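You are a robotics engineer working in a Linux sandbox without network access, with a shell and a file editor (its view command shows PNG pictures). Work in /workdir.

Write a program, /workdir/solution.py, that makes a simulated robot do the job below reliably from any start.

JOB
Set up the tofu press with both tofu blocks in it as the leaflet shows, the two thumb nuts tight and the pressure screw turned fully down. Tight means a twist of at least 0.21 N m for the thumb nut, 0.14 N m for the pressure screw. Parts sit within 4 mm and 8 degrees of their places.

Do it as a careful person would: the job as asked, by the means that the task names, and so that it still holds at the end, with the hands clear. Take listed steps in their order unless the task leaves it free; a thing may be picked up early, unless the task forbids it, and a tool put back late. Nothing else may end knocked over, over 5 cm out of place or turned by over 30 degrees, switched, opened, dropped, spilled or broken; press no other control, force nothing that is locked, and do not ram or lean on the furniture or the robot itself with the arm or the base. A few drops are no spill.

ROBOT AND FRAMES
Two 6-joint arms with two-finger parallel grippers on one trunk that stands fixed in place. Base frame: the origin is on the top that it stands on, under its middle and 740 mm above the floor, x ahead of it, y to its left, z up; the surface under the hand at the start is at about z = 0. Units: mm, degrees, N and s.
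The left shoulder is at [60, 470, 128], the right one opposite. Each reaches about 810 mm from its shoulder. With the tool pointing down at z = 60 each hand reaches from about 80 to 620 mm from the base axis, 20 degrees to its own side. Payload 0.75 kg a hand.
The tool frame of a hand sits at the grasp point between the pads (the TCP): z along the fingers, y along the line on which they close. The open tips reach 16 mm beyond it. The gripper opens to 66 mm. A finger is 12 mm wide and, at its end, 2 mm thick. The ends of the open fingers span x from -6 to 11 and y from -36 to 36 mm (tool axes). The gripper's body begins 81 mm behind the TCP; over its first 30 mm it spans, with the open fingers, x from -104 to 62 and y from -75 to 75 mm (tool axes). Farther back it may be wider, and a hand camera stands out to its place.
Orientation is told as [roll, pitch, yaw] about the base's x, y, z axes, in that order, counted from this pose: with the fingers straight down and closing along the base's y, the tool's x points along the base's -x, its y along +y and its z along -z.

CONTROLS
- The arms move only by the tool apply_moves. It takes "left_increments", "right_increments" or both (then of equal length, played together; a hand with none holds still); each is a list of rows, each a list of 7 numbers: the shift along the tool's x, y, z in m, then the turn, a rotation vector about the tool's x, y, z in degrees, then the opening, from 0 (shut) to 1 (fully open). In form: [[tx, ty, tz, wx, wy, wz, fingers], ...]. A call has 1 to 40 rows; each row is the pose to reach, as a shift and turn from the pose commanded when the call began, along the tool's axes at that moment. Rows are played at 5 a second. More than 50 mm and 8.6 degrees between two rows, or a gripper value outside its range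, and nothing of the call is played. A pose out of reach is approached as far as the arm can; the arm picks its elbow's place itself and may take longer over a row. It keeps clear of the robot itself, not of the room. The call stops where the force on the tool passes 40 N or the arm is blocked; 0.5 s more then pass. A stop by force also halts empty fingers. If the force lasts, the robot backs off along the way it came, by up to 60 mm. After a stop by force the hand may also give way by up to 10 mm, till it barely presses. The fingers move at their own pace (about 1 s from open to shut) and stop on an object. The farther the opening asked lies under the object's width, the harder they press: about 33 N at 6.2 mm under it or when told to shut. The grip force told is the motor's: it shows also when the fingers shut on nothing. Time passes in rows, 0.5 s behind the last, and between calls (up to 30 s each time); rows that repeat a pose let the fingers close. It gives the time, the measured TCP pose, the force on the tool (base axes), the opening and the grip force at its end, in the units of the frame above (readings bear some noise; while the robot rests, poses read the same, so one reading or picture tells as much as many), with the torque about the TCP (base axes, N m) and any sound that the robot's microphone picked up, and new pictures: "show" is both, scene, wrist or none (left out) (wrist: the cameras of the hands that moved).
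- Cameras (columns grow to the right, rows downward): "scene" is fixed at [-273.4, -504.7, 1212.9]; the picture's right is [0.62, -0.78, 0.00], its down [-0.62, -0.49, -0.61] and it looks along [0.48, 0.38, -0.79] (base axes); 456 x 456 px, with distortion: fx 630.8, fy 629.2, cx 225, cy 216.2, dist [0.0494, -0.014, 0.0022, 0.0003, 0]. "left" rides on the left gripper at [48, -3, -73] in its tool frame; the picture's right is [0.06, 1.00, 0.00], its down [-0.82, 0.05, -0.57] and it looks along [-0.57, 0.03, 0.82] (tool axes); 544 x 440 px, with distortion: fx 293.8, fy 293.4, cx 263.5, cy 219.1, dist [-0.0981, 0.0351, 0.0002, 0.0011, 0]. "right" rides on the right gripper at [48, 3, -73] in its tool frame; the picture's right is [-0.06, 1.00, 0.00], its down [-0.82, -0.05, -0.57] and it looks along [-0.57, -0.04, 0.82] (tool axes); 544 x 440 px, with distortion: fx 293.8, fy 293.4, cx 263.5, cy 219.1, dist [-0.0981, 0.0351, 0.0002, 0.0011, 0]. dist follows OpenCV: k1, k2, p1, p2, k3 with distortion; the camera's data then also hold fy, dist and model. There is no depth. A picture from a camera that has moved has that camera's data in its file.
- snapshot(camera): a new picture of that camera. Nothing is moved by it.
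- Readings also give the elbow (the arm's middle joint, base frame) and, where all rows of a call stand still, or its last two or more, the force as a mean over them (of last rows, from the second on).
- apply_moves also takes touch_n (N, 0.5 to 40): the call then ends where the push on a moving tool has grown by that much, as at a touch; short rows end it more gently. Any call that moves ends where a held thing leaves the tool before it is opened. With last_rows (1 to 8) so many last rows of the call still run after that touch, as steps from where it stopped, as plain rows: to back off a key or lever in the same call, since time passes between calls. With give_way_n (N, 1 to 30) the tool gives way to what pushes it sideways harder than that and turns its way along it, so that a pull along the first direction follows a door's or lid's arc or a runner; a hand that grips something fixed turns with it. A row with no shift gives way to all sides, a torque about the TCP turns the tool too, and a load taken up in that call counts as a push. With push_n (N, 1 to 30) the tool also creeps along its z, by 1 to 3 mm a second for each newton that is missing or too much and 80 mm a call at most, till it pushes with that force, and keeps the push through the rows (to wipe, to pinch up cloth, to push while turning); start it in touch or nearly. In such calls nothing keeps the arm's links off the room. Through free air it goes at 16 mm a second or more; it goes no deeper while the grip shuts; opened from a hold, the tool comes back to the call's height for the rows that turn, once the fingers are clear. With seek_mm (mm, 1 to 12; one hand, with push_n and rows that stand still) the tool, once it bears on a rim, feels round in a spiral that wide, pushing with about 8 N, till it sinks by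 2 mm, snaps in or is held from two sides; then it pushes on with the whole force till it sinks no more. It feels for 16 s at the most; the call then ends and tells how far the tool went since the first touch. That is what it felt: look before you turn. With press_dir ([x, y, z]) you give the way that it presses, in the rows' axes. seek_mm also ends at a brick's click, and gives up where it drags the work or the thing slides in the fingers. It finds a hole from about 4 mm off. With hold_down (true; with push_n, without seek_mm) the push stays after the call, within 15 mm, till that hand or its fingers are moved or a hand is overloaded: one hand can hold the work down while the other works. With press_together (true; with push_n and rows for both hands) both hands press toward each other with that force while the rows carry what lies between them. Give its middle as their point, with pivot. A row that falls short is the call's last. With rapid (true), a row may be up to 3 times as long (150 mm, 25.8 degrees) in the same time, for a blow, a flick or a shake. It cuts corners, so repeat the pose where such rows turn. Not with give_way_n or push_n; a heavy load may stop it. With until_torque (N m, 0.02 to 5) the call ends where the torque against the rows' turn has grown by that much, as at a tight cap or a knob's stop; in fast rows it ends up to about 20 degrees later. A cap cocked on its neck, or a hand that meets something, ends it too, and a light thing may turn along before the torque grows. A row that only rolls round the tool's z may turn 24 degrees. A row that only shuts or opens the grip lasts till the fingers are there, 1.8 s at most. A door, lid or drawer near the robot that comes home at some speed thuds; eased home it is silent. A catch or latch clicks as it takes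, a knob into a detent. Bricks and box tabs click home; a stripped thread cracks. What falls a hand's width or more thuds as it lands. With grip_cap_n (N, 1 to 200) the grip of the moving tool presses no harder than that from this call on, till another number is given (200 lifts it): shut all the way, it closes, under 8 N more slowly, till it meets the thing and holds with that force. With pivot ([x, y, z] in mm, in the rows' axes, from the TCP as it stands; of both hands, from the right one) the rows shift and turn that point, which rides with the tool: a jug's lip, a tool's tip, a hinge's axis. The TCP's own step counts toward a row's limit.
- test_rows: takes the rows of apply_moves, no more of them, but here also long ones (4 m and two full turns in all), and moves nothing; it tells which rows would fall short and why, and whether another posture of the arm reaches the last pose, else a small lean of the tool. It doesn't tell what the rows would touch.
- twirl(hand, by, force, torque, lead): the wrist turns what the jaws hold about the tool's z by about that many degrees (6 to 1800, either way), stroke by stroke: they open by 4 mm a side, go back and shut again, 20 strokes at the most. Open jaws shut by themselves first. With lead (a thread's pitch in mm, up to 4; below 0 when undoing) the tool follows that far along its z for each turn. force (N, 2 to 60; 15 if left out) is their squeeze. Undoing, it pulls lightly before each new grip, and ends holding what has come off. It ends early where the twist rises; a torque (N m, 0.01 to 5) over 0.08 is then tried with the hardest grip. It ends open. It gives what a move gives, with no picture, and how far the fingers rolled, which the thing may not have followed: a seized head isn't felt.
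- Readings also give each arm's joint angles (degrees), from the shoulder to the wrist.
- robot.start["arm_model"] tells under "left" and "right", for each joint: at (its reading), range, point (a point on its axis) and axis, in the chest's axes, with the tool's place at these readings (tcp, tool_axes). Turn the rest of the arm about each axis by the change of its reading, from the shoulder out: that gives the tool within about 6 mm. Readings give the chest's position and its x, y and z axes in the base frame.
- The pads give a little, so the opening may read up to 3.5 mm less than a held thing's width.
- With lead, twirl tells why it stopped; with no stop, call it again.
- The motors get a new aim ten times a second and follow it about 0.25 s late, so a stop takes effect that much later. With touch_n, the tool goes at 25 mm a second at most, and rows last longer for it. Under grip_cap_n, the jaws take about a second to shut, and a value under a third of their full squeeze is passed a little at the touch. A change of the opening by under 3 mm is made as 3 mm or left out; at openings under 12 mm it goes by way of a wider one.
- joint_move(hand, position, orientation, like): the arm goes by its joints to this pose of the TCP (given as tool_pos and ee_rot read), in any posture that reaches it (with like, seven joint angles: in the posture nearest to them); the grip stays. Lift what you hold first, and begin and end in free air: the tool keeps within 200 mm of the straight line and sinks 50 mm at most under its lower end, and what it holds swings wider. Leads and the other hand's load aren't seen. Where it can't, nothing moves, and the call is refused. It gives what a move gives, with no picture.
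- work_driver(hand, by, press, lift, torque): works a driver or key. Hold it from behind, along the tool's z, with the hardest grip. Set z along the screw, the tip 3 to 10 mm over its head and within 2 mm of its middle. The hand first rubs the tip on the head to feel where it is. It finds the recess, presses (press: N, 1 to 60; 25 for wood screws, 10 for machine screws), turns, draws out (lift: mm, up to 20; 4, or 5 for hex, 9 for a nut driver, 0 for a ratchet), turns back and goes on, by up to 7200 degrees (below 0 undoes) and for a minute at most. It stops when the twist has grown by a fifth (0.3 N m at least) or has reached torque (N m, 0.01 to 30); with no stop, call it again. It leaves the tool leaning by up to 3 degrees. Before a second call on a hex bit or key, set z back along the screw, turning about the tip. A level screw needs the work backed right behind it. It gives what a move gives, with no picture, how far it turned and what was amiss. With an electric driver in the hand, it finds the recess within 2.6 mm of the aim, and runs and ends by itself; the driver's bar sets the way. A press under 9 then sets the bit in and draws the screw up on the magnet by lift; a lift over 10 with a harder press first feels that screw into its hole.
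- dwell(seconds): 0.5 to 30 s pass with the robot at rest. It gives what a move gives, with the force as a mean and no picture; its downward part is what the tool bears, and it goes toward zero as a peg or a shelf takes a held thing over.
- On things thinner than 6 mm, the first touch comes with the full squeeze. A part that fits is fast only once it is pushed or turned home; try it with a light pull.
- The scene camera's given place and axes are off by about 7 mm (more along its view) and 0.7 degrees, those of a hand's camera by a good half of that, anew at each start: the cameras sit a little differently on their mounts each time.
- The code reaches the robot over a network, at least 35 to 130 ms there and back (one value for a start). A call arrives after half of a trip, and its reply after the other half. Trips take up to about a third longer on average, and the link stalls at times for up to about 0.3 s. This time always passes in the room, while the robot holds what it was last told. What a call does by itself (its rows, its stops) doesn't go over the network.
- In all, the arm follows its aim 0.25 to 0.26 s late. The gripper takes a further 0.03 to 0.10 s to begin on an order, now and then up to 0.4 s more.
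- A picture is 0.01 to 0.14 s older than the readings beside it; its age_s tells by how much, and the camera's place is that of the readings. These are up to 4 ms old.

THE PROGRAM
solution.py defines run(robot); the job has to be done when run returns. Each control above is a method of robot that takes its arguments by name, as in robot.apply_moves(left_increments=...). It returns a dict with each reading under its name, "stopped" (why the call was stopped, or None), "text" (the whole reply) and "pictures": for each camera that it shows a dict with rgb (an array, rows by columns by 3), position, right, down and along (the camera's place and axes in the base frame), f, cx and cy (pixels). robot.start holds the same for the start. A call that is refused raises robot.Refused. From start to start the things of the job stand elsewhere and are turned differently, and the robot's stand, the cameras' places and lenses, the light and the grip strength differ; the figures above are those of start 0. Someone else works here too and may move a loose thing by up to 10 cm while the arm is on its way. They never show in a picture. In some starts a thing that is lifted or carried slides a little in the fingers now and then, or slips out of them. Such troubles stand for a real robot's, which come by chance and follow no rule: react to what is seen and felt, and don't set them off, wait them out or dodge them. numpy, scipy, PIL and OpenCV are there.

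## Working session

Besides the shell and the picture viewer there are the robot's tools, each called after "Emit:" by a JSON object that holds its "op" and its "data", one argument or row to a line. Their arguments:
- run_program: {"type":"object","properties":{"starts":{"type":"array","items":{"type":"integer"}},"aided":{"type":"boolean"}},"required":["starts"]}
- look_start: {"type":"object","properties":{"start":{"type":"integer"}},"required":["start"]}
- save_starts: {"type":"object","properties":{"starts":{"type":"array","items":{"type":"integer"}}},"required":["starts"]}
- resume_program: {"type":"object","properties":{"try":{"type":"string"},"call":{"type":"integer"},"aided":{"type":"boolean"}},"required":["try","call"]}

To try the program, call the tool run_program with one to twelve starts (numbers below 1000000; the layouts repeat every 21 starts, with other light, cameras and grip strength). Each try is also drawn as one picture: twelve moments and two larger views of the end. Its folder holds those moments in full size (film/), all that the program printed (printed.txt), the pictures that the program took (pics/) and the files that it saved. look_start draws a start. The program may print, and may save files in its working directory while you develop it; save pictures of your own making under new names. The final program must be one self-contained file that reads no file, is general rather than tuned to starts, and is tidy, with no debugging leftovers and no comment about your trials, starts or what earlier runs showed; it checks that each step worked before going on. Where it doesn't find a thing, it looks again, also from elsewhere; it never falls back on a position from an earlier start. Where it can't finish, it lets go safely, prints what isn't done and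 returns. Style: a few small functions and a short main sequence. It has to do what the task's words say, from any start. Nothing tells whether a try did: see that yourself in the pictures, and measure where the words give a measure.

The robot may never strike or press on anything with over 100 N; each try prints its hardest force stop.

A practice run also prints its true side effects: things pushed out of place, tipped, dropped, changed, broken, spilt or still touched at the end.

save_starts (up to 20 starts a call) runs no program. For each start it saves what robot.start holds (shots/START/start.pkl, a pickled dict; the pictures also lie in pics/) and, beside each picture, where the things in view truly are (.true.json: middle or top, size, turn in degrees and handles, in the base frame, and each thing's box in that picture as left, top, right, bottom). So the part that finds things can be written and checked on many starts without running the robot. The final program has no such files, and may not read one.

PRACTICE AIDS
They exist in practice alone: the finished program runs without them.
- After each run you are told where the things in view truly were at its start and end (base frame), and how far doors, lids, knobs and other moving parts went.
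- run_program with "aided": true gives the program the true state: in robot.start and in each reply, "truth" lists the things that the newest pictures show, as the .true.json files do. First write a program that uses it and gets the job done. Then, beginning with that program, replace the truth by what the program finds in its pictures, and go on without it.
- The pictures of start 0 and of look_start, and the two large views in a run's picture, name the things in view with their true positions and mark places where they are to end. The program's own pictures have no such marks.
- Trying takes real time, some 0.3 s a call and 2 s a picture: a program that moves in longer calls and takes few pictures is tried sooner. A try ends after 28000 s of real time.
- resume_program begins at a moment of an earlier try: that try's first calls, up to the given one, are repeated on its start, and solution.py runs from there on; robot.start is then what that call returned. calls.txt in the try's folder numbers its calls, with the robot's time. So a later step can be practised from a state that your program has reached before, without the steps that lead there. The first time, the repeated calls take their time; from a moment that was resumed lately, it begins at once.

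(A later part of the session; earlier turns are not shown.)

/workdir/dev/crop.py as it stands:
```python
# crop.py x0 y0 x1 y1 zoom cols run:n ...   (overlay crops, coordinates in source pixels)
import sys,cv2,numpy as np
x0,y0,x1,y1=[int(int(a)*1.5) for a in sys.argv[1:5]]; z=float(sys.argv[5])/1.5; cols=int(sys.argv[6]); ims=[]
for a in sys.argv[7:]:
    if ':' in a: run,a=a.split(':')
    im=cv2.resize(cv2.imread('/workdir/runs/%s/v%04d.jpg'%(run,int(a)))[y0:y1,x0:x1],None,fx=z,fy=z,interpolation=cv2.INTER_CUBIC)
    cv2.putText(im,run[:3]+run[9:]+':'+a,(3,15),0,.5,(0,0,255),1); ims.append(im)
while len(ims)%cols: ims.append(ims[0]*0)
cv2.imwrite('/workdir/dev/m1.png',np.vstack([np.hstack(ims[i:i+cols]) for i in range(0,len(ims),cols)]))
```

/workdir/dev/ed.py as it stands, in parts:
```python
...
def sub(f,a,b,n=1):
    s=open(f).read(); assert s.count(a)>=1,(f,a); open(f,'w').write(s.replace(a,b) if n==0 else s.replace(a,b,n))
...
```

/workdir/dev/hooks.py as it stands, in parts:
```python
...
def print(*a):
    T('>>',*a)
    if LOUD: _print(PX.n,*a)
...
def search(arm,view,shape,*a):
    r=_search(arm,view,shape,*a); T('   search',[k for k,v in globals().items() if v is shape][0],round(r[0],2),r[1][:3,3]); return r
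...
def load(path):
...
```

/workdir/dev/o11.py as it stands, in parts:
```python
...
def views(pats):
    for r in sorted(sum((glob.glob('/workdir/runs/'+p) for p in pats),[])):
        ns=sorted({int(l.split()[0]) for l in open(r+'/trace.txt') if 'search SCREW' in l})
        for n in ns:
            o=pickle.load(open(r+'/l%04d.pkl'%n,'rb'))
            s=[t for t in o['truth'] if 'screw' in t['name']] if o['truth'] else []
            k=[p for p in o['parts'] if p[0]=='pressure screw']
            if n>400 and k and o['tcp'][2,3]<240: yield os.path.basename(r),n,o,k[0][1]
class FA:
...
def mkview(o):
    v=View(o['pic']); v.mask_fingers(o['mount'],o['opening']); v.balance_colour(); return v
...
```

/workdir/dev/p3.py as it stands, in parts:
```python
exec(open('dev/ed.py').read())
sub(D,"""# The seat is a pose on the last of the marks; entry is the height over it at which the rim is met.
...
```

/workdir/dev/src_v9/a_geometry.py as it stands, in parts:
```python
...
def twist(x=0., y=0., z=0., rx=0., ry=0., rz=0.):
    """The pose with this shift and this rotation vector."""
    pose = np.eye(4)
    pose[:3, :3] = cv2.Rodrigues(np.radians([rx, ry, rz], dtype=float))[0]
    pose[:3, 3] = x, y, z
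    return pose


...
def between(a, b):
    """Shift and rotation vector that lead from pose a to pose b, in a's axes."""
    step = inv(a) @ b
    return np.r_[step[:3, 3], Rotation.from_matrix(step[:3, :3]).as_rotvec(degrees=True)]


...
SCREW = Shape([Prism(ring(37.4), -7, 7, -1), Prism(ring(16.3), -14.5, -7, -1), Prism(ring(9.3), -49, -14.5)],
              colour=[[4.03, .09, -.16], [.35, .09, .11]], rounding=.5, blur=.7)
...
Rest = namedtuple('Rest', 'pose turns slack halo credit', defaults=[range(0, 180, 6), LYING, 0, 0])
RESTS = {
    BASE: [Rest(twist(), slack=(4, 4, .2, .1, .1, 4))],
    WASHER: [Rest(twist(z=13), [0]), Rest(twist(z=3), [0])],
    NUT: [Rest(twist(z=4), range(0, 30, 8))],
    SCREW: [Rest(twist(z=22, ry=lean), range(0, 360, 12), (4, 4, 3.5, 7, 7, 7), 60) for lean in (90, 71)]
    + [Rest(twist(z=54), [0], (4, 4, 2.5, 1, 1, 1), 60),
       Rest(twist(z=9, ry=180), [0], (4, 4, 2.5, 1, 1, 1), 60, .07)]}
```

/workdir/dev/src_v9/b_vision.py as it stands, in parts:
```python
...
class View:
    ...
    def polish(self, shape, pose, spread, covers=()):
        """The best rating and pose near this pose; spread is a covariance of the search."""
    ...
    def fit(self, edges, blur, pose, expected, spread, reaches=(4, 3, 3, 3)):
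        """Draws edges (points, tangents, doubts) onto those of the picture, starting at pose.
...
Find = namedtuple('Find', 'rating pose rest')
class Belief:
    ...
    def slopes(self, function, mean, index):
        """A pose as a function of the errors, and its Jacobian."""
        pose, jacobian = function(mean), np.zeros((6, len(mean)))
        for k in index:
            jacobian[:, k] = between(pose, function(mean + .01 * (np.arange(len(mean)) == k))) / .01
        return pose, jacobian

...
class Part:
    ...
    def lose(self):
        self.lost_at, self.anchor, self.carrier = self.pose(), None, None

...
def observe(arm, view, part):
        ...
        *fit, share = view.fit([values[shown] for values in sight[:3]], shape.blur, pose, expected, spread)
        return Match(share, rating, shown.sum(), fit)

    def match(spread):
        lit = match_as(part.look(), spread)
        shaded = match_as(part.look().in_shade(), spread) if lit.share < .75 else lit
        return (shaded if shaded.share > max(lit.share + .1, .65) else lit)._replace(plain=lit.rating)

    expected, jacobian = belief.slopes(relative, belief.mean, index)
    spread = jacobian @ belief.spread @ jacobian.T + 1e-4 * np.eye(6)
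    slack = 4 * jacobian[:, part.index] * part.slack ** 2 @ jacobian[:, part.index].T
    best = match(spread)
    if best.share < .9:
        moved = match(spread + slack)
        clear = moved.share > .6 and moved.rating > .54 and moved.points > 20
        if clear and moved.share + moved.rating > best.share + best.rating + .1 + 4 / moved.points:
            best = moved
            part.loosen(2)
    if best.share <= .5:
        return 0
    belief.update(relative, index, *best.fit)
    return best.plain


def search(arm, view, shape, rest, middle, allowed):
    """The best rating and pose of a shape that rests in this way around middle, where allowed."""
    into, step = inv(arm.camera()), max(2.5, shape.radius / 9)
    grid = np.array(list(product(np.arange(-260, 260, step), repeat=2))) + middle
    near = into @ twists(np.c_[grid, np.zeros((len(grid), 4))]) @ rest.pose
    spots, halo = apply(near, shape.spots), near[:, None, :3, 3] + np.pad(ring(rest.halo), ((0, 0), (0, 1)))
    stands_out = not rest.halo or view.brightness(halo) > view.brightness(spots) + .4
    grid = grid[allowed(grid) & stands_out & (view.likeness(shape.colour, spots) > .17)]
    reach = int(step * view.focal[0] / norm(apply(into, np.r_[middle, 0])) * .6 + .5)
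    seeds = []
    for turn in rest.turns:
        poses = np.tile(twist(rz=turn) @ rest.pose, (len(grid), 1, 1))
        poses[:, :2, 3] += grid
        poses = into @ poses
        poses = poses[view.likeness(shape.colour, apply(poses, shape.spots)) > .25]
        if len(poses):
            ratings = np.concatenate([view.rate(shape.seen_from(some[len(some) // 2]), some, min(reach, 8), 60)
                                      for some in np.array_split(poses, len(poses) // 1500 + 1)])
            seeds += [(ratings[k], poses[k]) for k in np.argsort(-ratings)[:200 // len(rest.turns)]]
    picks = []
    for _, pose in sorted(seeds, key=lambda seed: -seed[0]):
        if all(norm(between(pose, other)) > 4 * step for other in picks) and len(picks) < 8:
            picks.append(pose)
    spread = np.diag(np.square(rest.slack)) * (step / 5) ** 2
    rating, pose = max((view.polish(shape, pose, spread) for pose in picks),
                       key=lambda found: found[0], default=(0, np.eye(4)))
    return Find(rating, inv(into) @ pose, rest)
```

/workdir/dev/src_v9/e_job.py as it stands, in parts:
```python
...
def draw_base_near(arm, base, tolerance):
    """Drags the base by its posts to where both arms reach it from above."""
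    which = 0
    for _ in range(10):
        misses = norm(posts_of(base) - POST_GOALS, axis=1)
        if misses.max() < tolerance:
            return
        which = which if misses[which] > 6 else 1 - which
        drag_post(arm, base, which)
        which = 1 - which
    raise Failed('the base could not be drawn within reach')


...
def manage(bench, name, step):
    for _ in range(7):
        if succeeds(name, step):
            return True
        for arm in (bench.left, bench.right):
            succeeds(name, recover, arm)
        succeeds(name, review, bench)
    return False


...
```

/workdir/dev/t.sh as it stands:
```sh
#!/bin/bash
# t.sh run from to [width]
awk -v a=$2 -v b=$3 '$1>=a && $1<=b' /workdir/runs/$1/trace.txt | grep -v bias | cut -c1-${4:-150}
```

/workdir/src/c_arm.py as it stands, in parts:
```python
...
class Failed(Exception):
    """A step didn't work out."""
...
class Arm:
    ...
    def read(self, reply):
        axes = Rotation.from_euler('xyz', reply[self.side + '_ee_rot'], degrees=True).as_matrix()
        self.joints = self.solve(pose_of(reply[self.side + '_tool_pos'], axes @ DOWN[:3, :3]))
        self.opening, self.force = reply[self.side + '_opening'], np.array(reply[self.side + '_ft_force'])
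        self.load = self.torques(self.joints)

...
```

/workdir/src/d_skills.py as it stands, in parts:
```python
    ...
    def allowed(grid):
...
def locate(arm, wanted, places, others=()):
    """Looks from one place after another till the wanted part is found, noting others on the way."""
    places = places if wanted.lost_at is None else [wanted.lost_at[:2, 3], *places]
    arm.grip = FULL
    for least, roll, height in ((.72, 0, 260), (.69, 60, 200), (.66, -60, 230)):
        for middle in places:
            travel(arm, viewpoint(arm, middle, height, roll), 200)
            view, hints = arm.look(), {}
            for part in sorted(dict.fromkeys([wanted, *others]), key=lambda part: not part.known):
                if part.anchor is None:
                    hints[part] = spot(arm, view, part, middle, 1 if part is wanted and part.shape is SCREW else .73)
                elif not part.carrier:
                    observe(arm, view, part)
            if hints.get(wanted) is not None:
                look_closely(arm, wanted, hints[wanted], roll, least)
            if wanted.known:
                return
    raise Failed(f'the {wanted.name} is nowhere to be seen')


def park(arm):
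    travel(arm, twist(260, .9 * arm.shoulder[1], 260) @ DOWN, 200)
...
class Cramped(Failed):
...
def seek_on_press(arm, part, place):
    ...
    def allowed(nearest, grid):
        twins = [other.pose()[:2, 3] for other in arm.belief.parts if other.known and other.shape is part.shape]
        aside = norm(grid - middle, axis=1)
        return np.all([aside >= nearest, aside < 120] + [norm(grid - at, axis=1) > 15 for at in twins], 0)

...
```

View /workdir/dev/m1.png

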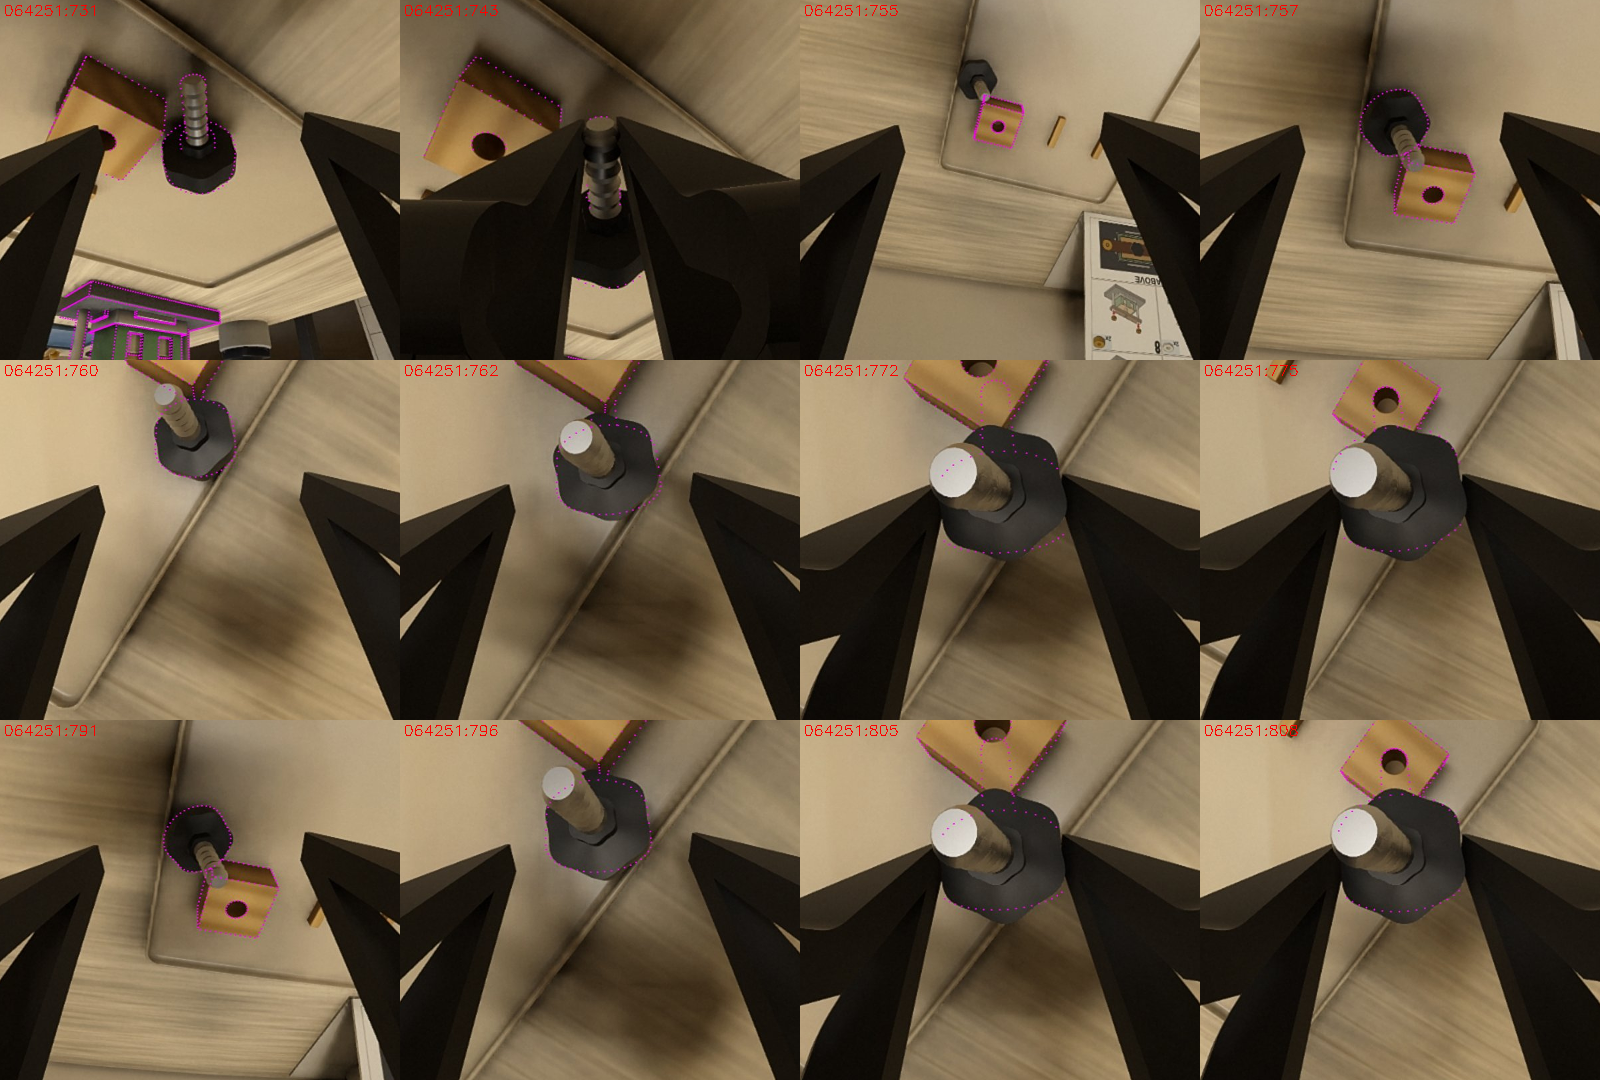

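```bash
cd /workdir && python3 dev/crop.py 70 40 470 400 1.0 4 064_start251:875 892 894 926 928 932 934 945 && dev/t.sh 064_start251 924 952 170 | grep -v "holder"; python3 - <<'E'
import pickle,glob
for n in (757,791,894,928,934,945):
    d=pickle.load(open('/workdir/runs/064_start251/l%04d.pkl'%n,'rb'))
    print(n,[t for t in d['truth'] if 'screw' in str(t.get('name')) and 'holder' not in str(t.get('name'))])
E
```

```text
924 apply r [ 335.8 -404.7  261.1] F [ 0.5 -0.5 -2.4] M -0.07 op 66.0 0.0 
925 apply r [ 335.8 -404.7  261.3] F [ 0.7  0.7 -2.5] M -0.05 op 66.0 0.1 
926    search SCREW 0.71 [ 371.8 -401.3   22.5]
926    search SCREW 0.76 [ 372.7 -401.1   23. ]
926    search SCREW 0.83 [ 369.4 -402.8   51.6]
926    search SCREW 0.76 [ 379.7 -400.4    9.4]
927 apply r [ 359.2 -397.2  118.2] F [1.  0.8 2. ] M 0.01 op 66.0 0.1 
928    search SCREW 0.6 [ 371.2 -402.2   24.3]
928    search SCREW 0.66 [ 374.6 -401.1   23. ]
928    search SCREW 0.62 [ 367.7 -406.2   53.6]
928    search SCREW 0.78 [ 381.  -400.1   10.1]
928    obs pressure screw 0.7802970381656398 r0.78 s0.74/83 r0.79 s0.75/83 r0.76 s0.77/83 shift [ 1.   0.  -2.4 -0.1 -0.3  0. ] at [ 379.9 -400.1   12.5]
929 test every row is in reach
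930 apply r [ 420.3 -375.9  101.8] F [ 1.9 -0.6  1.9] M 0.07 op 66.0 0.1 
931 apply r [ 419.9 -375.9   99.8] F [1.  0.1 1.2] M 0.08 op 66.0 0.1 
932    obs pressure screw 0.7867079051246967 r0.79 s0.78/68 r0.79 s0.86/68 shift [-0.1  0.2  0.8 -0.1  0.6  0. ] at [ 380.  -399.9   11.6]
933 apply r [ 398.5 -384.3   72.7] F [ 7.4  3.1 -1.6] M 0.01 op 30.0 0.0 
934    obs pressure screw 0.8434221833985451 r0.84 s0.82/66 r0.82 s0.85/67 shift [ 0.1 -0.1 -0.   0.   0.2 -0. ] at [ 379.6 -400.    12.2]
935 apply r [ 397.  -386.2   68. ] F [ 6.   2.3 -1.5] M 0.09 op 24.0 0.0 
936 apply r [ 393.9 -387.5   65.4] F [ 5.8  3.  -1.2] M -0.06 op 24.0 0.0 
937 apply r [ 391.9 -388.9   62. ] F [ 5.5  3.1 -0.8] M 0.04 op 24.0 0.1 
938 apply r [ 388.5 -390.6   58.6] F [ 7.2  2.4 -1.7] M 0.0 op 24.0 0.1 
939 apply r [ 387.1 -391.2   56.5] F [ 6.3  2.2 -2.1] M 0.07 op 24.0 0.0 
940 apply r [ 383.5 -392.5   54.5] F [ 5.9  1.8 -2.1] M 0.03 op 24.0 0.1 
941 apply r [ 382.4 -393.5   52.7] F [ 6.8  2.6 -1.9] M -0.06 op 24.0 0.1 
941    glide True [1.  0.5 0.4] [ 0.5  0.1 -0.1]
942 apply r [ 382.4 -393.8   52.8] F [ 5.1  0.8 -0.5] M -0.06 op 10.3 31.1 {'grip_cap_n': 200.0}
943 apply r [ 382.4 -393.9   52.9] F [ 4.7  1.9 -0.1] M -0.07 op 10.3 30.7 
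944 apply r [ 383.6 -394.2   92. ] F [-0.2 -0.7 -4. ] M -0.07 op 10.3 31.2 
945    obs pressure screw 0.7886386495866382 r0.46 r0.46 r0.79 s0.80/63 shift [-0.5  0.5 11.3  2.3  4.7  0.4] at [ 381.2 -399.8   39.9]
946 test right hand would fall short: row 3, 4, 5 (row 3: joint 6 at its end (1 is at the shoulder); short by 27.0 mm and 149.0 degrees; another posture of the arm reache
947 test right hand would fall short: row 3, 4, 5 (row 3: joint 6 at its end (1 is at the shoulder); short by 29.0 mm and 159.0 degrees; another posture of the arm reache
948 test every row is in reach
949 apply r [ 382.6 -394.6  128.3] F [0.5 0.7 0.2] M 0.04 op 0.0 24.5  stopped in row 5 (right hand): the held thing left the tool; the commanded pose is now the measured
949 >> pressure screw: the right arm was stopped: stopped in row 5 (right hand): the held thing left the tool; the commanded pose is now the measured one
950 apply l [265.  427.2 257.6] F [ 0.6  0.3 -0.1] M -0.01 op 66.0 0.1 
951 apply r [ 383.2 -395.   180.6] F [-0.3  0.2 -3.7] M -0.06 op 0.0 24.0 
952 apply r [ 382.7 -395.2  182.6] F [ 3.1  1.6 -1.5] M -0.06 op 19.0 0.0 
757 [{'name': 'pressure screw', 'centre': [381.0, -395.0, 36.0], 'size': [40.0, 40.0, 57.0], 'yaw': -139.0, 'tilt': 168, 'foot_top_z': [2.0, 70.0]}]
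791 [{'name': 'pressure screw', 'centre': [382.0, -395.0, 36.0], 'size': [40.0, 40.0, 57.0], 'yaw': -138.0, 'tilt': 168, 'foot_top_z': [2.0, 70.0]}]
894 [{'name': 'pressure screw', 'centre': [382.0, -394.0, 36.0], 'size': [40.0, 40.0, 57.0], 'yaw': -138.0, 'tilt': 168, 'foot_top_z': [2.0, 70.0]}]
928 [{'name': 'pressure screw', 'centre': [381.0, -398.0, 33.0], 'size': [40.0, 40.0, 57.0], 'yaw': -140.0, 'tilt': 180, 'foot_top_z': [4.0, 61.0]}]
934 [{'name': 'pressure screw', 'centre': [381.0, -398.0, 33.0], 'size': [40.0, 40.0, 57.0], 'yaw': -140.0, 'tilt': 180, 'foot_top_z': [4.0, 61.0]}]
945 [{'name': 'pressure screw', 'centre': [382.0, -398.0, 59.0], 'size': [40.0, 40.0, 57.0], 'yaw': -139.0, 'tilt': 178, 'foot_top_z': [30.0, 88.0]}]
```

View /workdir/dev/m1.png

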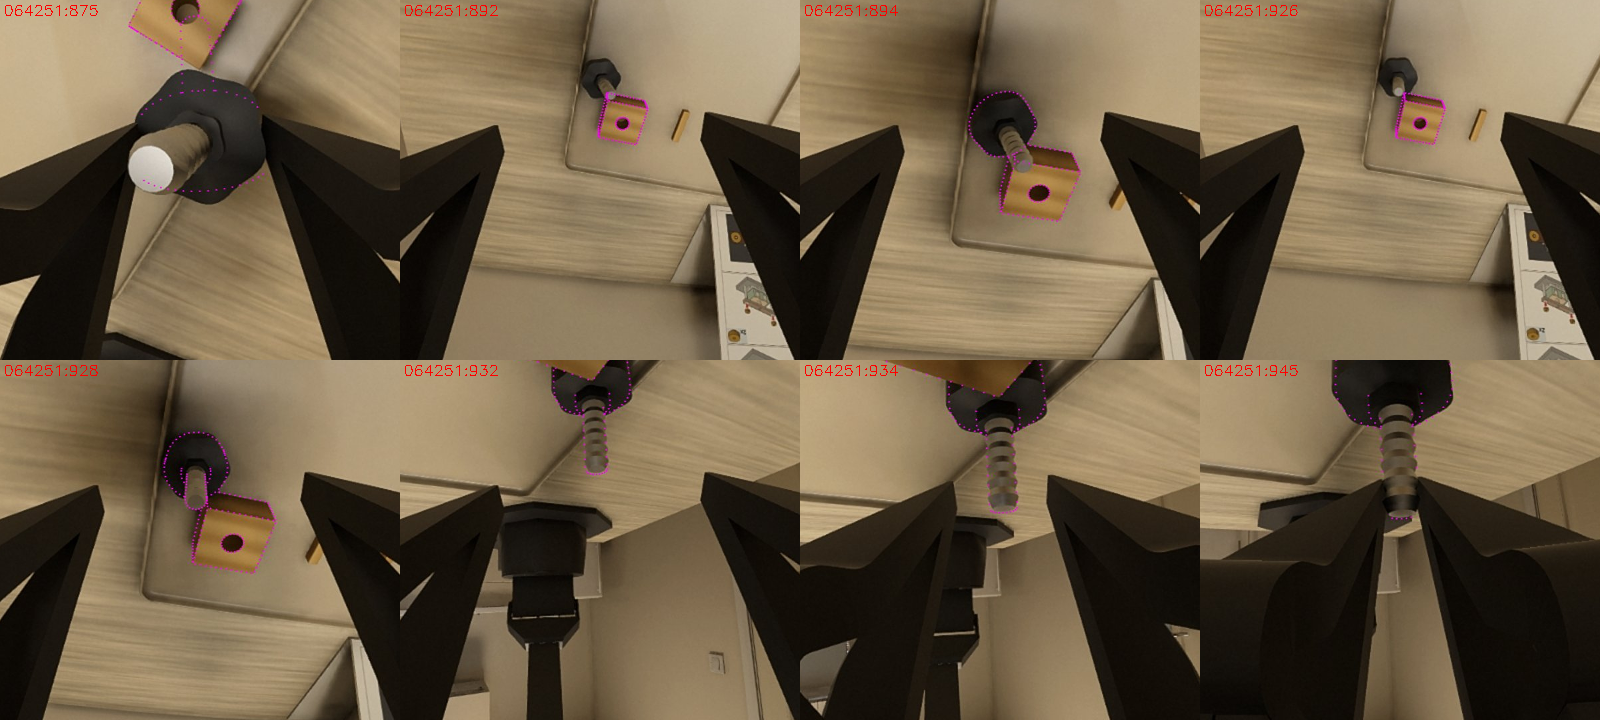

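```bash
cd /workdir && python3 - <<'E'
import glob,re
for f in sorted(glob.glob('runs/0[4-6]*/trace.txt')):
    L=open(f).read().split('\n')
    for i,l in enumerate(L):
        m=re.search(r' r \[.* op (9\.\d|10\.\d) .*grip_cap_n',l)
        if m:
            out=[]
            for k in L[i+1:i+40]:
                if 'obs pressure' in k: out.append('shift'+k.split('shift')[1].split('at')[0])
                if '>>' in k: out.append(k[:70]); break
                if re.search(r'op (1[5-9]|[2-6]\d)\.',k): out.append('released'); break
            print(f[5:-10],l.split()[0],*out)
E
grep -c . runs/064_start251/trace.txt; grep "left the tool" runs/064_start251/trace.txt | cut -c1-100; grep "obs" runs/064_start251/trace.txt | awk -F'shift' '{print $1 $2}' | grep -E "\[ *-?([4-9]|1[0-9])\." | cut -c1-150 | head -20
```

```text
045_start34 775 shift [ 0. -0. -0.  0.  0.  0.]  released
045_start46 671 shift [ 0.1 -0.   0.3  0.  -0.1  0. ]  released
045_start94 734 shift [ 0.1  0.  -0.1 -0.   0.1 -0. ]  released
046_start46 684 shift [-0. -0. -0.  0. -0. -0.]  released
048_start115 728 shift [ 0.1 -0.  -0.1 -0.   0.1  0. ]  released
048_start118 779 shift [-0.2 -0.   0.5  0.  -0.1  0. ]  released
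051_start130 719 shift [-0.1  0.  -0.2 -0.  -0.1  0. ]  released
051_start136 688 shift [-0.1 -0.   0.2  0.  -0.1  0. ]  released
052_start138 718 shift [ 0.2  0.1  0.6 -0.2  0.4 -0. ]  released
052_start148 744 shift [ 0.1  0.   0.2 -0.   0.1 -0. ]  released
052_start153 690 shift [-0.  -0.   0.1  0.1 -0.  -0. ]  released
052_start157 680 shift [ 0.1  0.1  0.1 -0.1  0.1 -0. ]  released
054_start190 710 shift [-0.   0.   0.1 -0.   0.  -0. ]  released
055_start192 704 shift [-0.  -0.   0.7  0.1  0.1 -0. ]  released
059_start202 807 shift [ 0.2  0.1 -0.3  0.   0.1 -0. ]  released
060_start202 719 shift [ 0.2 -0.2 -0.1  0.2  0.2  0. ]  released
061_start202 719 shift [ 0.2 -0.1 -0.1  0.1  0.2  0. ]  released
062_start222 759 shift [ 0.   0.   0.1 -0.   0.  -0. ]  released
062_start237 700 shift [ 3.3  0.2  0.3  0.2 -3.  -0.4]  released
064_start251 740 shift [ 0.1  0.   0.1 -0.   0.1 -0. ]  745 >> pressure screw: the right arm was stopped: stopped in row 5 (ri
064_start251 942 shift [-0.5  0.5 11.3  2.3  4.7  0.4]  949 >> pressure screw: the right arm was stopped: stopped in row 5 (ri
064_start253 835 shift [ 0.1 -0.  -0.1  0.   0.1  0. ]  released
064_start255 685 shift [ 0.   0.   0.3 -0.   0.  -0. ]  released
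064_start258 650 shift [-0.1  0.1  0.3 -0.1  0.  -0. ]  released
1535
745 apply r [ 393.3 -405.8  112.2] F [-0.4 -0.6  0.3] M -0.03 op 0.0 24.3  stopped in row 5 (right h
745 >> pressure screw: the right arm was stopped: stopped in row 5 (right hand): the held thing left
949 apply r [ 382.6 -394.6  128.3] F [0.5 0.7 0.2] M 0.04 op 0.0 24.5  stopped in row 5 (right hand)
949 >> pressure screw: the right arm was stopped: stopped in row 5 (right hand): the held thing left
324    obs pressure screw 0.6982018545796116 r0.67 s0.66/31 r0.64 s0.71/31 r0.70 s0.85/38  [ 6.1 -1.6 -2.3  3.1 -2.   7.3] at [ 372.8 -382.3   17.7]
775    obs pressure screw 0.7301246620756542 r0.47 r0.44 r0.73 s0.73/53 r0.69 s0.74/54  [ -4.7  -0.7  -2.   -3.5 -10.5   0.4] at [ 380.6 -400.   117.3
```

```bash
cd /workdir && cat dev/prof.py; echo ------; cat dev/o11.py; echo ------; cat dev/o12.py; echo -----; cat dev/jumps.py; ls dev; nproc
```

```text
import sys,pickle,cProfile,pstats,time
src=''.join(open('/workdir/src/'+f).read() for f in sorted(__import__('os').listdir('/workdir/src')) if f.endswith('.py'))
exec(compile(src,'/tmp/sol.py','exec')); open('/tmp/sol.py','w').write(src)
class R: start=pickle.load(open('/workdir/shots/0/start.pkl','rb'))
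def load(path):
    st=pickle.load(open(path,'rb')); b=Bench(R); B=b.left.belief; B.mean,B.spread=st['mean'],st['spread']
    for x,d in zip((b.left,b.right),st['arms']): vars(x).update(d)
    for p,d in zip(B.parts,st['parts']):
        vars(p).update(d)
        if isinstance(p.lost_at,list): p.lost_at=None
        if isinstance(p.carrier,str): p.carrier=getattr(b,p.carrier); p.carrier.held=p
        elif p.carrier: p.carrier=B.parts[p.carrier-1]
    return b
def snap(run,n):
    o=pickle.load(open('/workdir/runs/%s/l%04d.pkl'%(run,n),'rb')); R.snapshot=staticmethod(lambda camera:{'pictures':{camera:o['pic']}}); return o
if __name__=='__main__':
    t=time.process_time(); b=load('/workdir/runs/039_start3/ck10.pkl'); print('init',time.process_time()-t)
    snap('039_start3',406); P=cProfile.Profile(time.process_time); P.enable()
    t=time.process_time(); print(see(b.right,b.base,b.bar,b.washers[1])); print('see',time.process_time()-t)
    P.disable(); pstats.Stats(P).sort_stats('cumtime').print_stats(16)
    b=load('/workdir/runs/039_start3/ck6.pkl'); snap('039_start3',267); v=b.right.look()
    P=cProfile.Profile(time.process_time); P.enable()
    for p in b.stock[b.right]:
        t=time.process_time(); spot(b.right,v,p,(350,-270),.72); print(p.name,p.known,round(time.process_time()-t,1))
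    P.disable(); pstats.Stats(P).sort_stats('cumtime').print_stats(14)
------
import glob,re,os,sys
os.environ['OMP_NUM_THREADS']='1'
exec(open('/workdir/dev/prof.py').read().split("if __name__")[0])
def views(pats):
    for r in sorted(sum((glob.glob('/workdir/runs/'+p) for p in pats),[])):
        ns=sorted({int(l.split()[0]) for l in open(r+'/trace.txt') if 'search SCREW' in l})
        for n in ns:
            o=pickle.load(open(r+'/l%04d.pkl'%n,'rb'))
            s=[t for t in o['truth'] if 'screw' in t['name']] if o['truth'] else []
            k=[p for p in o['parts'] if p[0]=='pressure screw']
            if n>400 and k and o['tcp'][2,3]<240: yield os.path.basename(r),n,o,k[0][1]
class FA:
    def __init__(s,o): s.o=o
    def camera(s): return s.o['cam']
def mkview(o):
    v=View(o['pic']); v.mask_fingers(o['mount'],o['opening']); v.balance_colour(); return v
if __name__=='__main__':
  for r,n,o,p in views(sys.argv[1:]):
    v=mkview(o); mid=p[:2,3]
    f=[search(FA(o),v,SCREW,rest,mid,lambda g:norm(g-mid,axis=1)<70).rating for rest in RESTS[SCREW]]
    print(r,n,'%3.0f'%o['tcp'][2,3],' '.join('%.2f'%x for x in f),' margin %.2f'%(max(f[:3])-f[3]),flush=True)
------
exec(open('/workdir/dev/prof.py').read().split("if __name__")[0])
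np.set_printoptions(precision=1,suppress=True,linewidth=200)
b=load('/workdir/runs/062_start222/ck11.pkl'); snap('062_start222',718); a=b.right; a.look(); b.screw.anchor=None
def play(rows,command,*x,**k):
    P=[twist(*r) for r in [np.zeros(6)]+list(rows)]
    print(np.array([norm(between(p,q).reshape(2,3),axis=1) for p,q in zip(P,P[1:])]).T); raise SystemExit
a.play=play
look_closely(a,b.screw,np.array([495.6,-122.4]),0,.72)
-----
import re,glob,pickle,numpy as np,collections,sys
names={'washer':'nylon washer','mold':'tofu mold','base':'tofu press base'}
st=collections.defaultdict(lambda:[0,0]); ex=[]
for f in sorted(glob.glob('runs/0[5-9]*/trace.txt')):
    if int(f[5:8])<int(sys.argv[1]): continue
    for l in open(f):
        m=re.match(r'(\d+) +obs ([a-z ]+?) (True|0\.\d+) .*shift \[([^\]]*)\] at \[([^\]]*)\]',l)
        if not m: continue
        s=np.array(m.group(4).split(),float); at=np.array(m.group(5).split(),float); d=np.linalg.norm(s[:3])
        if d<10 or m.group(2)=='screw holder': continue
        o=pickle.load(open(f[:-9]+'l%04d.pkl'%int(m.group(1)),'rb'))
        held=any(p[0]==m.group(2) and p[2] and np.linalg.norm(p[1][:3,3]-at)<3 for p in o['parts'])
        T=[np.array(t['centre']) for t in o['truth'] if t['name']==names.get(m.group(2),m.group(2))]
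        err=min([np.linalg.norm((t-at)[:2]) for t in T],default=99)
        good=err<(22 if 'screw' in m.group(2) else 10)
        k=('held' if held else 'free',m.group(2),int(min(d,39)//5*5)); st[k][not good]+=1
for k in sorted(st): print(k,'true',st[k][0],'false',st[k][1])
a1.py
bears.py
build.sh
c1.py
c2.pkl
c2.py
c3.py
c4.py
cal.py
cal1.pkl
cal1.py
cal2.py
cal2_1.0.pkl
cal2_2.2.pkl
cal3.py
cal4.py
cal5.pkl
cal5.py
cal6.py
col.pkl
core0.py
crop.py
drift.py
e0.txt
e1.py
e1.txt
e10.py
e11.py
e12.py
e2.py
e3.py
e4.py
e5.py
e5lib.py
e6.py
e7.py
e8.py
e9.py
ed.py
end.py
ev1.py
ev1.sh
final_v1.py
fing0.py
fing1.py
fk0.py
fric.py
geo.py
geo2.pkl
geo2.py
gl.py
gl2.py
held.py
hooks.py
jumps.py
m1.png
m2.png
m3.png
moldoff.py
mon.sh
mon.txt
mont.py
moved.py
nutc.py
o1.py
o10.py
o11.py
o12.py
o2.py
o3.py
o4.py
o5.py
o6.py
o7.py
o8.py
o9.py
off.py
p1.py
p2.py
p3.py
p4.py
p5.py
pantilt.py
probe_lib.py
prof.py
raw.py
relerr.py
scrc.py
set1.pkl
set1.py
sheet.py
sheet0.png
sheet12.png
sheet18.png
sheet6.png
show.sh
src_v1
src_v2
src_v3
src_v4
src_v5
src_v6
src_v7
src_v8
src_v9
stats.pkl
stud.py
t.sh
t1.py
t2.py
t3.py
tr.py
unused.py
viz.py
x1.py
x2.py
x3.py
x4.py
z1.py
z2.py
2
```

```bash
cd /workdir && cat > dev/o13.py <<'E'
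exec(open('/workdir/dev/o11.py').read().split("if __name__=='__main__':\n  for")[0])
V=[Rest(twist(z=9, ry=180), [0], (4, 4, 2.5, 1, 1, 1), 60, .07),
   Rest(twist(z=11, ry=180), [0], (4, 4, 3.5, 10, 10, 1), 60, .07),
   Rest(twist(z=13, ry=168), range(0,360,45), (4, 4, 3.5, 7, 7, 1), 60, .07)]
for r,n,o,p in views(sys.argv[1:]):
    v=mkview(o); mid=p[:2,3]
    t=[t.get('tilt') for t in o['truth'] if t['name']=='pressure screw']
    f=[search(FA(o),v,SCREW,rest,mid,lambda g:norm(g-mid,axis=1)<70).rating for rest in RESTS[SCREW][:3]]
    u=[search(FA(o),v,SCREW,rest,mid,lambda g:norm(g-mid,axis=1)<70).rating for rest in V]
    print(r,n,t,'%3.0f'%o['tcp'][2,3],'%.2f |'%max(f),' '.join('%.2f'%x for x in u),' margin',' '.join('%.2f'%(max(f)-x) for x in u),flush=True)
E
(python3 dev/o13.py '064*' > /tmp/a.txt &  python3 dev/o13.py '062*' '05[4-9]*' > /tmp/b.txt; wait); cat /tmp/a.txt /tmp/b.txt
```

```text
064_start250 726 [90] 118 0.86 | 0.57 0.60 0.60  margin 0.29 0.27 0.26
064_start251 728 [90] 122 0.83 | 0.60 0.59 0.60  margin 0.24 0.24 0.23
064_start251 757 [168] 118 0.78 | 0.62 0.77 0.78  margin 0.16 0.01 0.00
064_start251 791 [168] 119 0.79 | 0.63 0.76 0.80  margin 0.17 0.04 -0.01
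064_start251 824 [168] 120 0.80 | 0.65 0.69 0.80  margin 0.15 0.11 -0.00
064_start251 857 [168] 121 0.81 | 0.63 0.79 0.81  margin 0.18 0.02 -0.00
064_start251 894 [168] 121 0.81 | 0.64 0.78 0.80  margin 0.16 0.02 0.00
064_start251 928 [180] 118 0.66 | 0.76 0.76 0.72  margin -0.09 -0.10 -0.06
064_start252 678 [90] 122 0.86 | 0.65 0.66 0.71  margin 0.21 0.20 0.16
064_start253 823 [90] 124 0.85 | 0.62 0.67 0.69  margin 0.23 0.18 0.16
064_start253 854 [90] 123 0.84 | 0.58 0.68 0.65  margin 0.26 0.15 0.19
064_start254 682 [90] 118 0.87 | 0.60 0.60 0.62  margin 0.27 0.27 0.24
064_start254 714 [90] 119 0.84 | 0.61 0.62 0.70  margin 0.23 0.22 0.14
064_start255 673 [90] 196 0.88 | 0.64 0.66 0.74  margin 0.24 0.22 0.14
064_start255 707 [90] 119 0.87 | 0.55 0.63 0.64  margin 0.31 0.23 0.23
064_start256 680 [90] 122 0.77 | 0.64 0.68 0.69  margin 0.13 0.09 0.08
064_start256 711 [71] 117 0.91 | 0.60 0.69 0.69  margin 0.31 0.22 0.22
064_start257 701 [90] 119 0.87 | 0.69 0.74 0.73  margin 0.18 0.13 0.14
064_start258 638 [70] 181 0.81 | 0.57 0.62 0.65  margin 0.24 0.19 0.16
064_start258 669 [70] 119 0.86 | 0.68 0.70 0.71  margin 0.18 0.15 0.14
064_start259 683 [90] 119 0.86 | 0.57 0.62 0.66  margin 0.29 0.24 0.20
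064_start260 699 [90] 119 0.85 | 0.61 0.58 0.68  margin 0.23 0.26 0.17
064_start261 711 [70] 118 0.87 | 0.68 0.73 0.76  margin 0.20 0.14 0.12
054_start168 675 [90] 122 0.83 | 0.60 0.62 0.67  margin 0.22 0.21 0.16
054_start173 689 [90] 118 0.82 | 0.65 0.67 0.70  margin 0.17 0.14 0.11
054_start175 668 [90] 119 0.84 | 0.63 0.68 0.69  margin 0.21 0.16 0.16
054_start176 680 [90] 118 0.83 | 0.57 0.58 0.69  margin 0.25 0.24 0.13
054_start177 680 [70] 116 0.89 | 0.69 0.69 0.78  margin 0.20 0.20 0.11
054_start182 689 [70] 118 0.84 | 0.58 0.64 0.67  margin 0.27 0.21 0.18
054_start183 663 [90] 118 0.86 | 0.64 0.67 0.71  margin 0.23 0.19 0.15
054_start187 695 [90] 118 0.86 | 0.59 0.60 0.64  margin 0.27 0.26 0.22
054_start190 698 [90] 121 0.88 | 0.56 0.62 0.66  margin 0.32 0.27 0.22
054_start190 729 [90] 122 0.87 | 0.59 0.66 0.61  margin 0.28 0.20 0.26
054_start191 668 [90] 119 0.83 | 0.53 0.56 0.63  margin 0.31 0.28 0.20
054_start191 701 [90] 119 0.87 | 0.56 0.57 0.63  margin 0.31 0.30 0.24
054_start192 693 [90] 199 0.90 | 0.63 0.68 0.70  margin 0.27 0.22 0.20
054_start192 714 [90] 195 0.92 | 0.63 0.73 0.74  margin 0.29 0.19 0.18
054_start192 734 [90] 196 0.92 | 0.60 0.63 0.73  margin 0.32 0.29 0.19
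054_start192 766 [71] 118 0.88 | 0.65 0.72 0.74  margin 0.24 0.17 0.14
054_start199 712 [66] 123 0.78 | 0.59 0.63 0.64  margin 0.19 0.14 0.14
055_start192 693 [90] 198 0.91 | 0.63 0.67 0.72  margin 0.28 0.23 0.19
055_start192 724 [70] 118 0.90 | 0.65 0.68 0.68  margin 0.25 0.21 0.21Traceback (most recent call last):
  File "/workdir/dev/o13.py", line 5, in <module>
    for r,n,o,p in views(sys.argv[1:]):
                   ~~~~~^^^^^^^^^^^^^^
  File "<string>", line 6, in views
FileNotFoundError: [Errno 2] No such file or directory: '/workdir/runs/056_start20/trace.txt'
```

```bash
cd /workdir && python3 - <<'E'
exec(open('dev/ed.py').read())
sub(A,"""       Rest(twist(z=9, ry=180), [0], (4, 4, 2.5, 1, 1, 1), 60, .07)]}""","""       Rest(twist(z=9, ry=180), [0], (4, 4, 2.5, 1, 1, 1), 60, .07),
       Rest(twist(z=13, ry=168), range(0, 360, 45), (4, 4, 3.5, 7, 7, 1), 60, .05)]}""")
sub(B,"""    expected, jacobian = belief.slopes(relative, belief.mean, index)
    spread = jacobian""","""    def near(pose):
        return part is arm.held or norm(between(expected, pose)[:3]) < 12 + 2 * np.sqrt(np.trace(spread[:3, :3]))

    expected, jacobian = belief.slopes(relative, belief.mean, index)
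    spread = jacobian""")
sub(B,"moved.rating > .54 and moved.points > 20\n","moved.rating > .54 and moved.points > 20 and near(moved.fit[0])\n")
sub(B,"""    rating, pose = max((view.polish(shape, pose, spread) for pose in picks),
                       key=lambda found: found[0], default=(0, np.eye(4)))
    return Find(rating, inv(into) @ pose, rest)""","""    finds = [Find(rating, inv(into) @ pose, rest)
             for rating, pose in (view.polish(shape, pose, spread) for pose in picks)]
    return max((find for find in finds if allowed(find.pose[None, :2, 3])[0]),
               key=lambda find: find.rating, default=Find(0, np.eye(4), rest))""")
sub(D,"norm(grid - at, axis=1) > 15 for at in twins","norm(grid - at, axis=1) > 24 for at in twins")
sub(D,"""            if wanted.known:
                return
    raise Failed(f'the {wanted.name} is nowhere""","""            if wanted.known:
                return
        for part in others:  # one of them may have been taken for the wanted part
            if part.known and not part.carrier:
                part.lose()
    raise Failed(f'the {wanted.name} is nowhere""")
sub(J,"for _ in range(7):\n        if succeeds","for _ in range(10):\n        if succeeds")
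E
grep -n "def near" -B3 -A16 src/b_vision.py; cat dev/build.sh
```

```text
264-        shaded = match_as(part.look().in_shade(), spread) if lit.share < .75 else lit
265-        return (shaded if shaded.share > max(lit.share + .1, .65) else lit)._replace(plain=lit.rating)
266-
267:    def near(pose):
268-        return part is arm.held or norm(between(expected, pose)[:3]) < 12 + 2 * np.sqrt(np.trace(spread[:3, :3]))
269-
270-    expected, jacobian = belief.slopes(relative, belief.mean, index)
271-    spread = jacobian @ belief.spread @ jacobian.T + 1e-4 * np.eye(6)
272-    slack = 4 * jacobian[:, part.index] * part.slack ** 2 @ jacobian[:, part.index].T
273-    best = match(spread)
274-    if best.share < .9:
275-        moved = match(spread + slack)
276-        clear = moved.share > .6 and moved.rating > .54 and moved.points > 20 and near(moved.fit[0])
277-        if clear and moved.share + moved.rating > best.share + best.rating + .1 + 4 / moved.points:
278-            best = moved
279-            part.loosen(2)
280-    if best.share <= .5:
281-        return 0
282-    belief.update(relative, index, *best.fit)
283-    return best.plain
#!/bin/bash
# usage: build.sh [stop] [resume.pkl] [extra.py]
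cd /workdir; cat src/[a-e]_*.py > solution.py
echo "STOP=${1:-99}; RESUME='${2:+/workdir/$2}'; LOUD=${LOUD:-1}" >> solution.py
cat dev/hooks.py $3 >> solution.py
[ -n "$2" ] && python3 -c "import pickle;print('resume at call',pickle.load(open('$2','rb'))['n'])"
python3 -m py_compile solution.py
```

```bash
cd /workdir && LOUD=0 dev/build.sh
```

```text
(no output)
```

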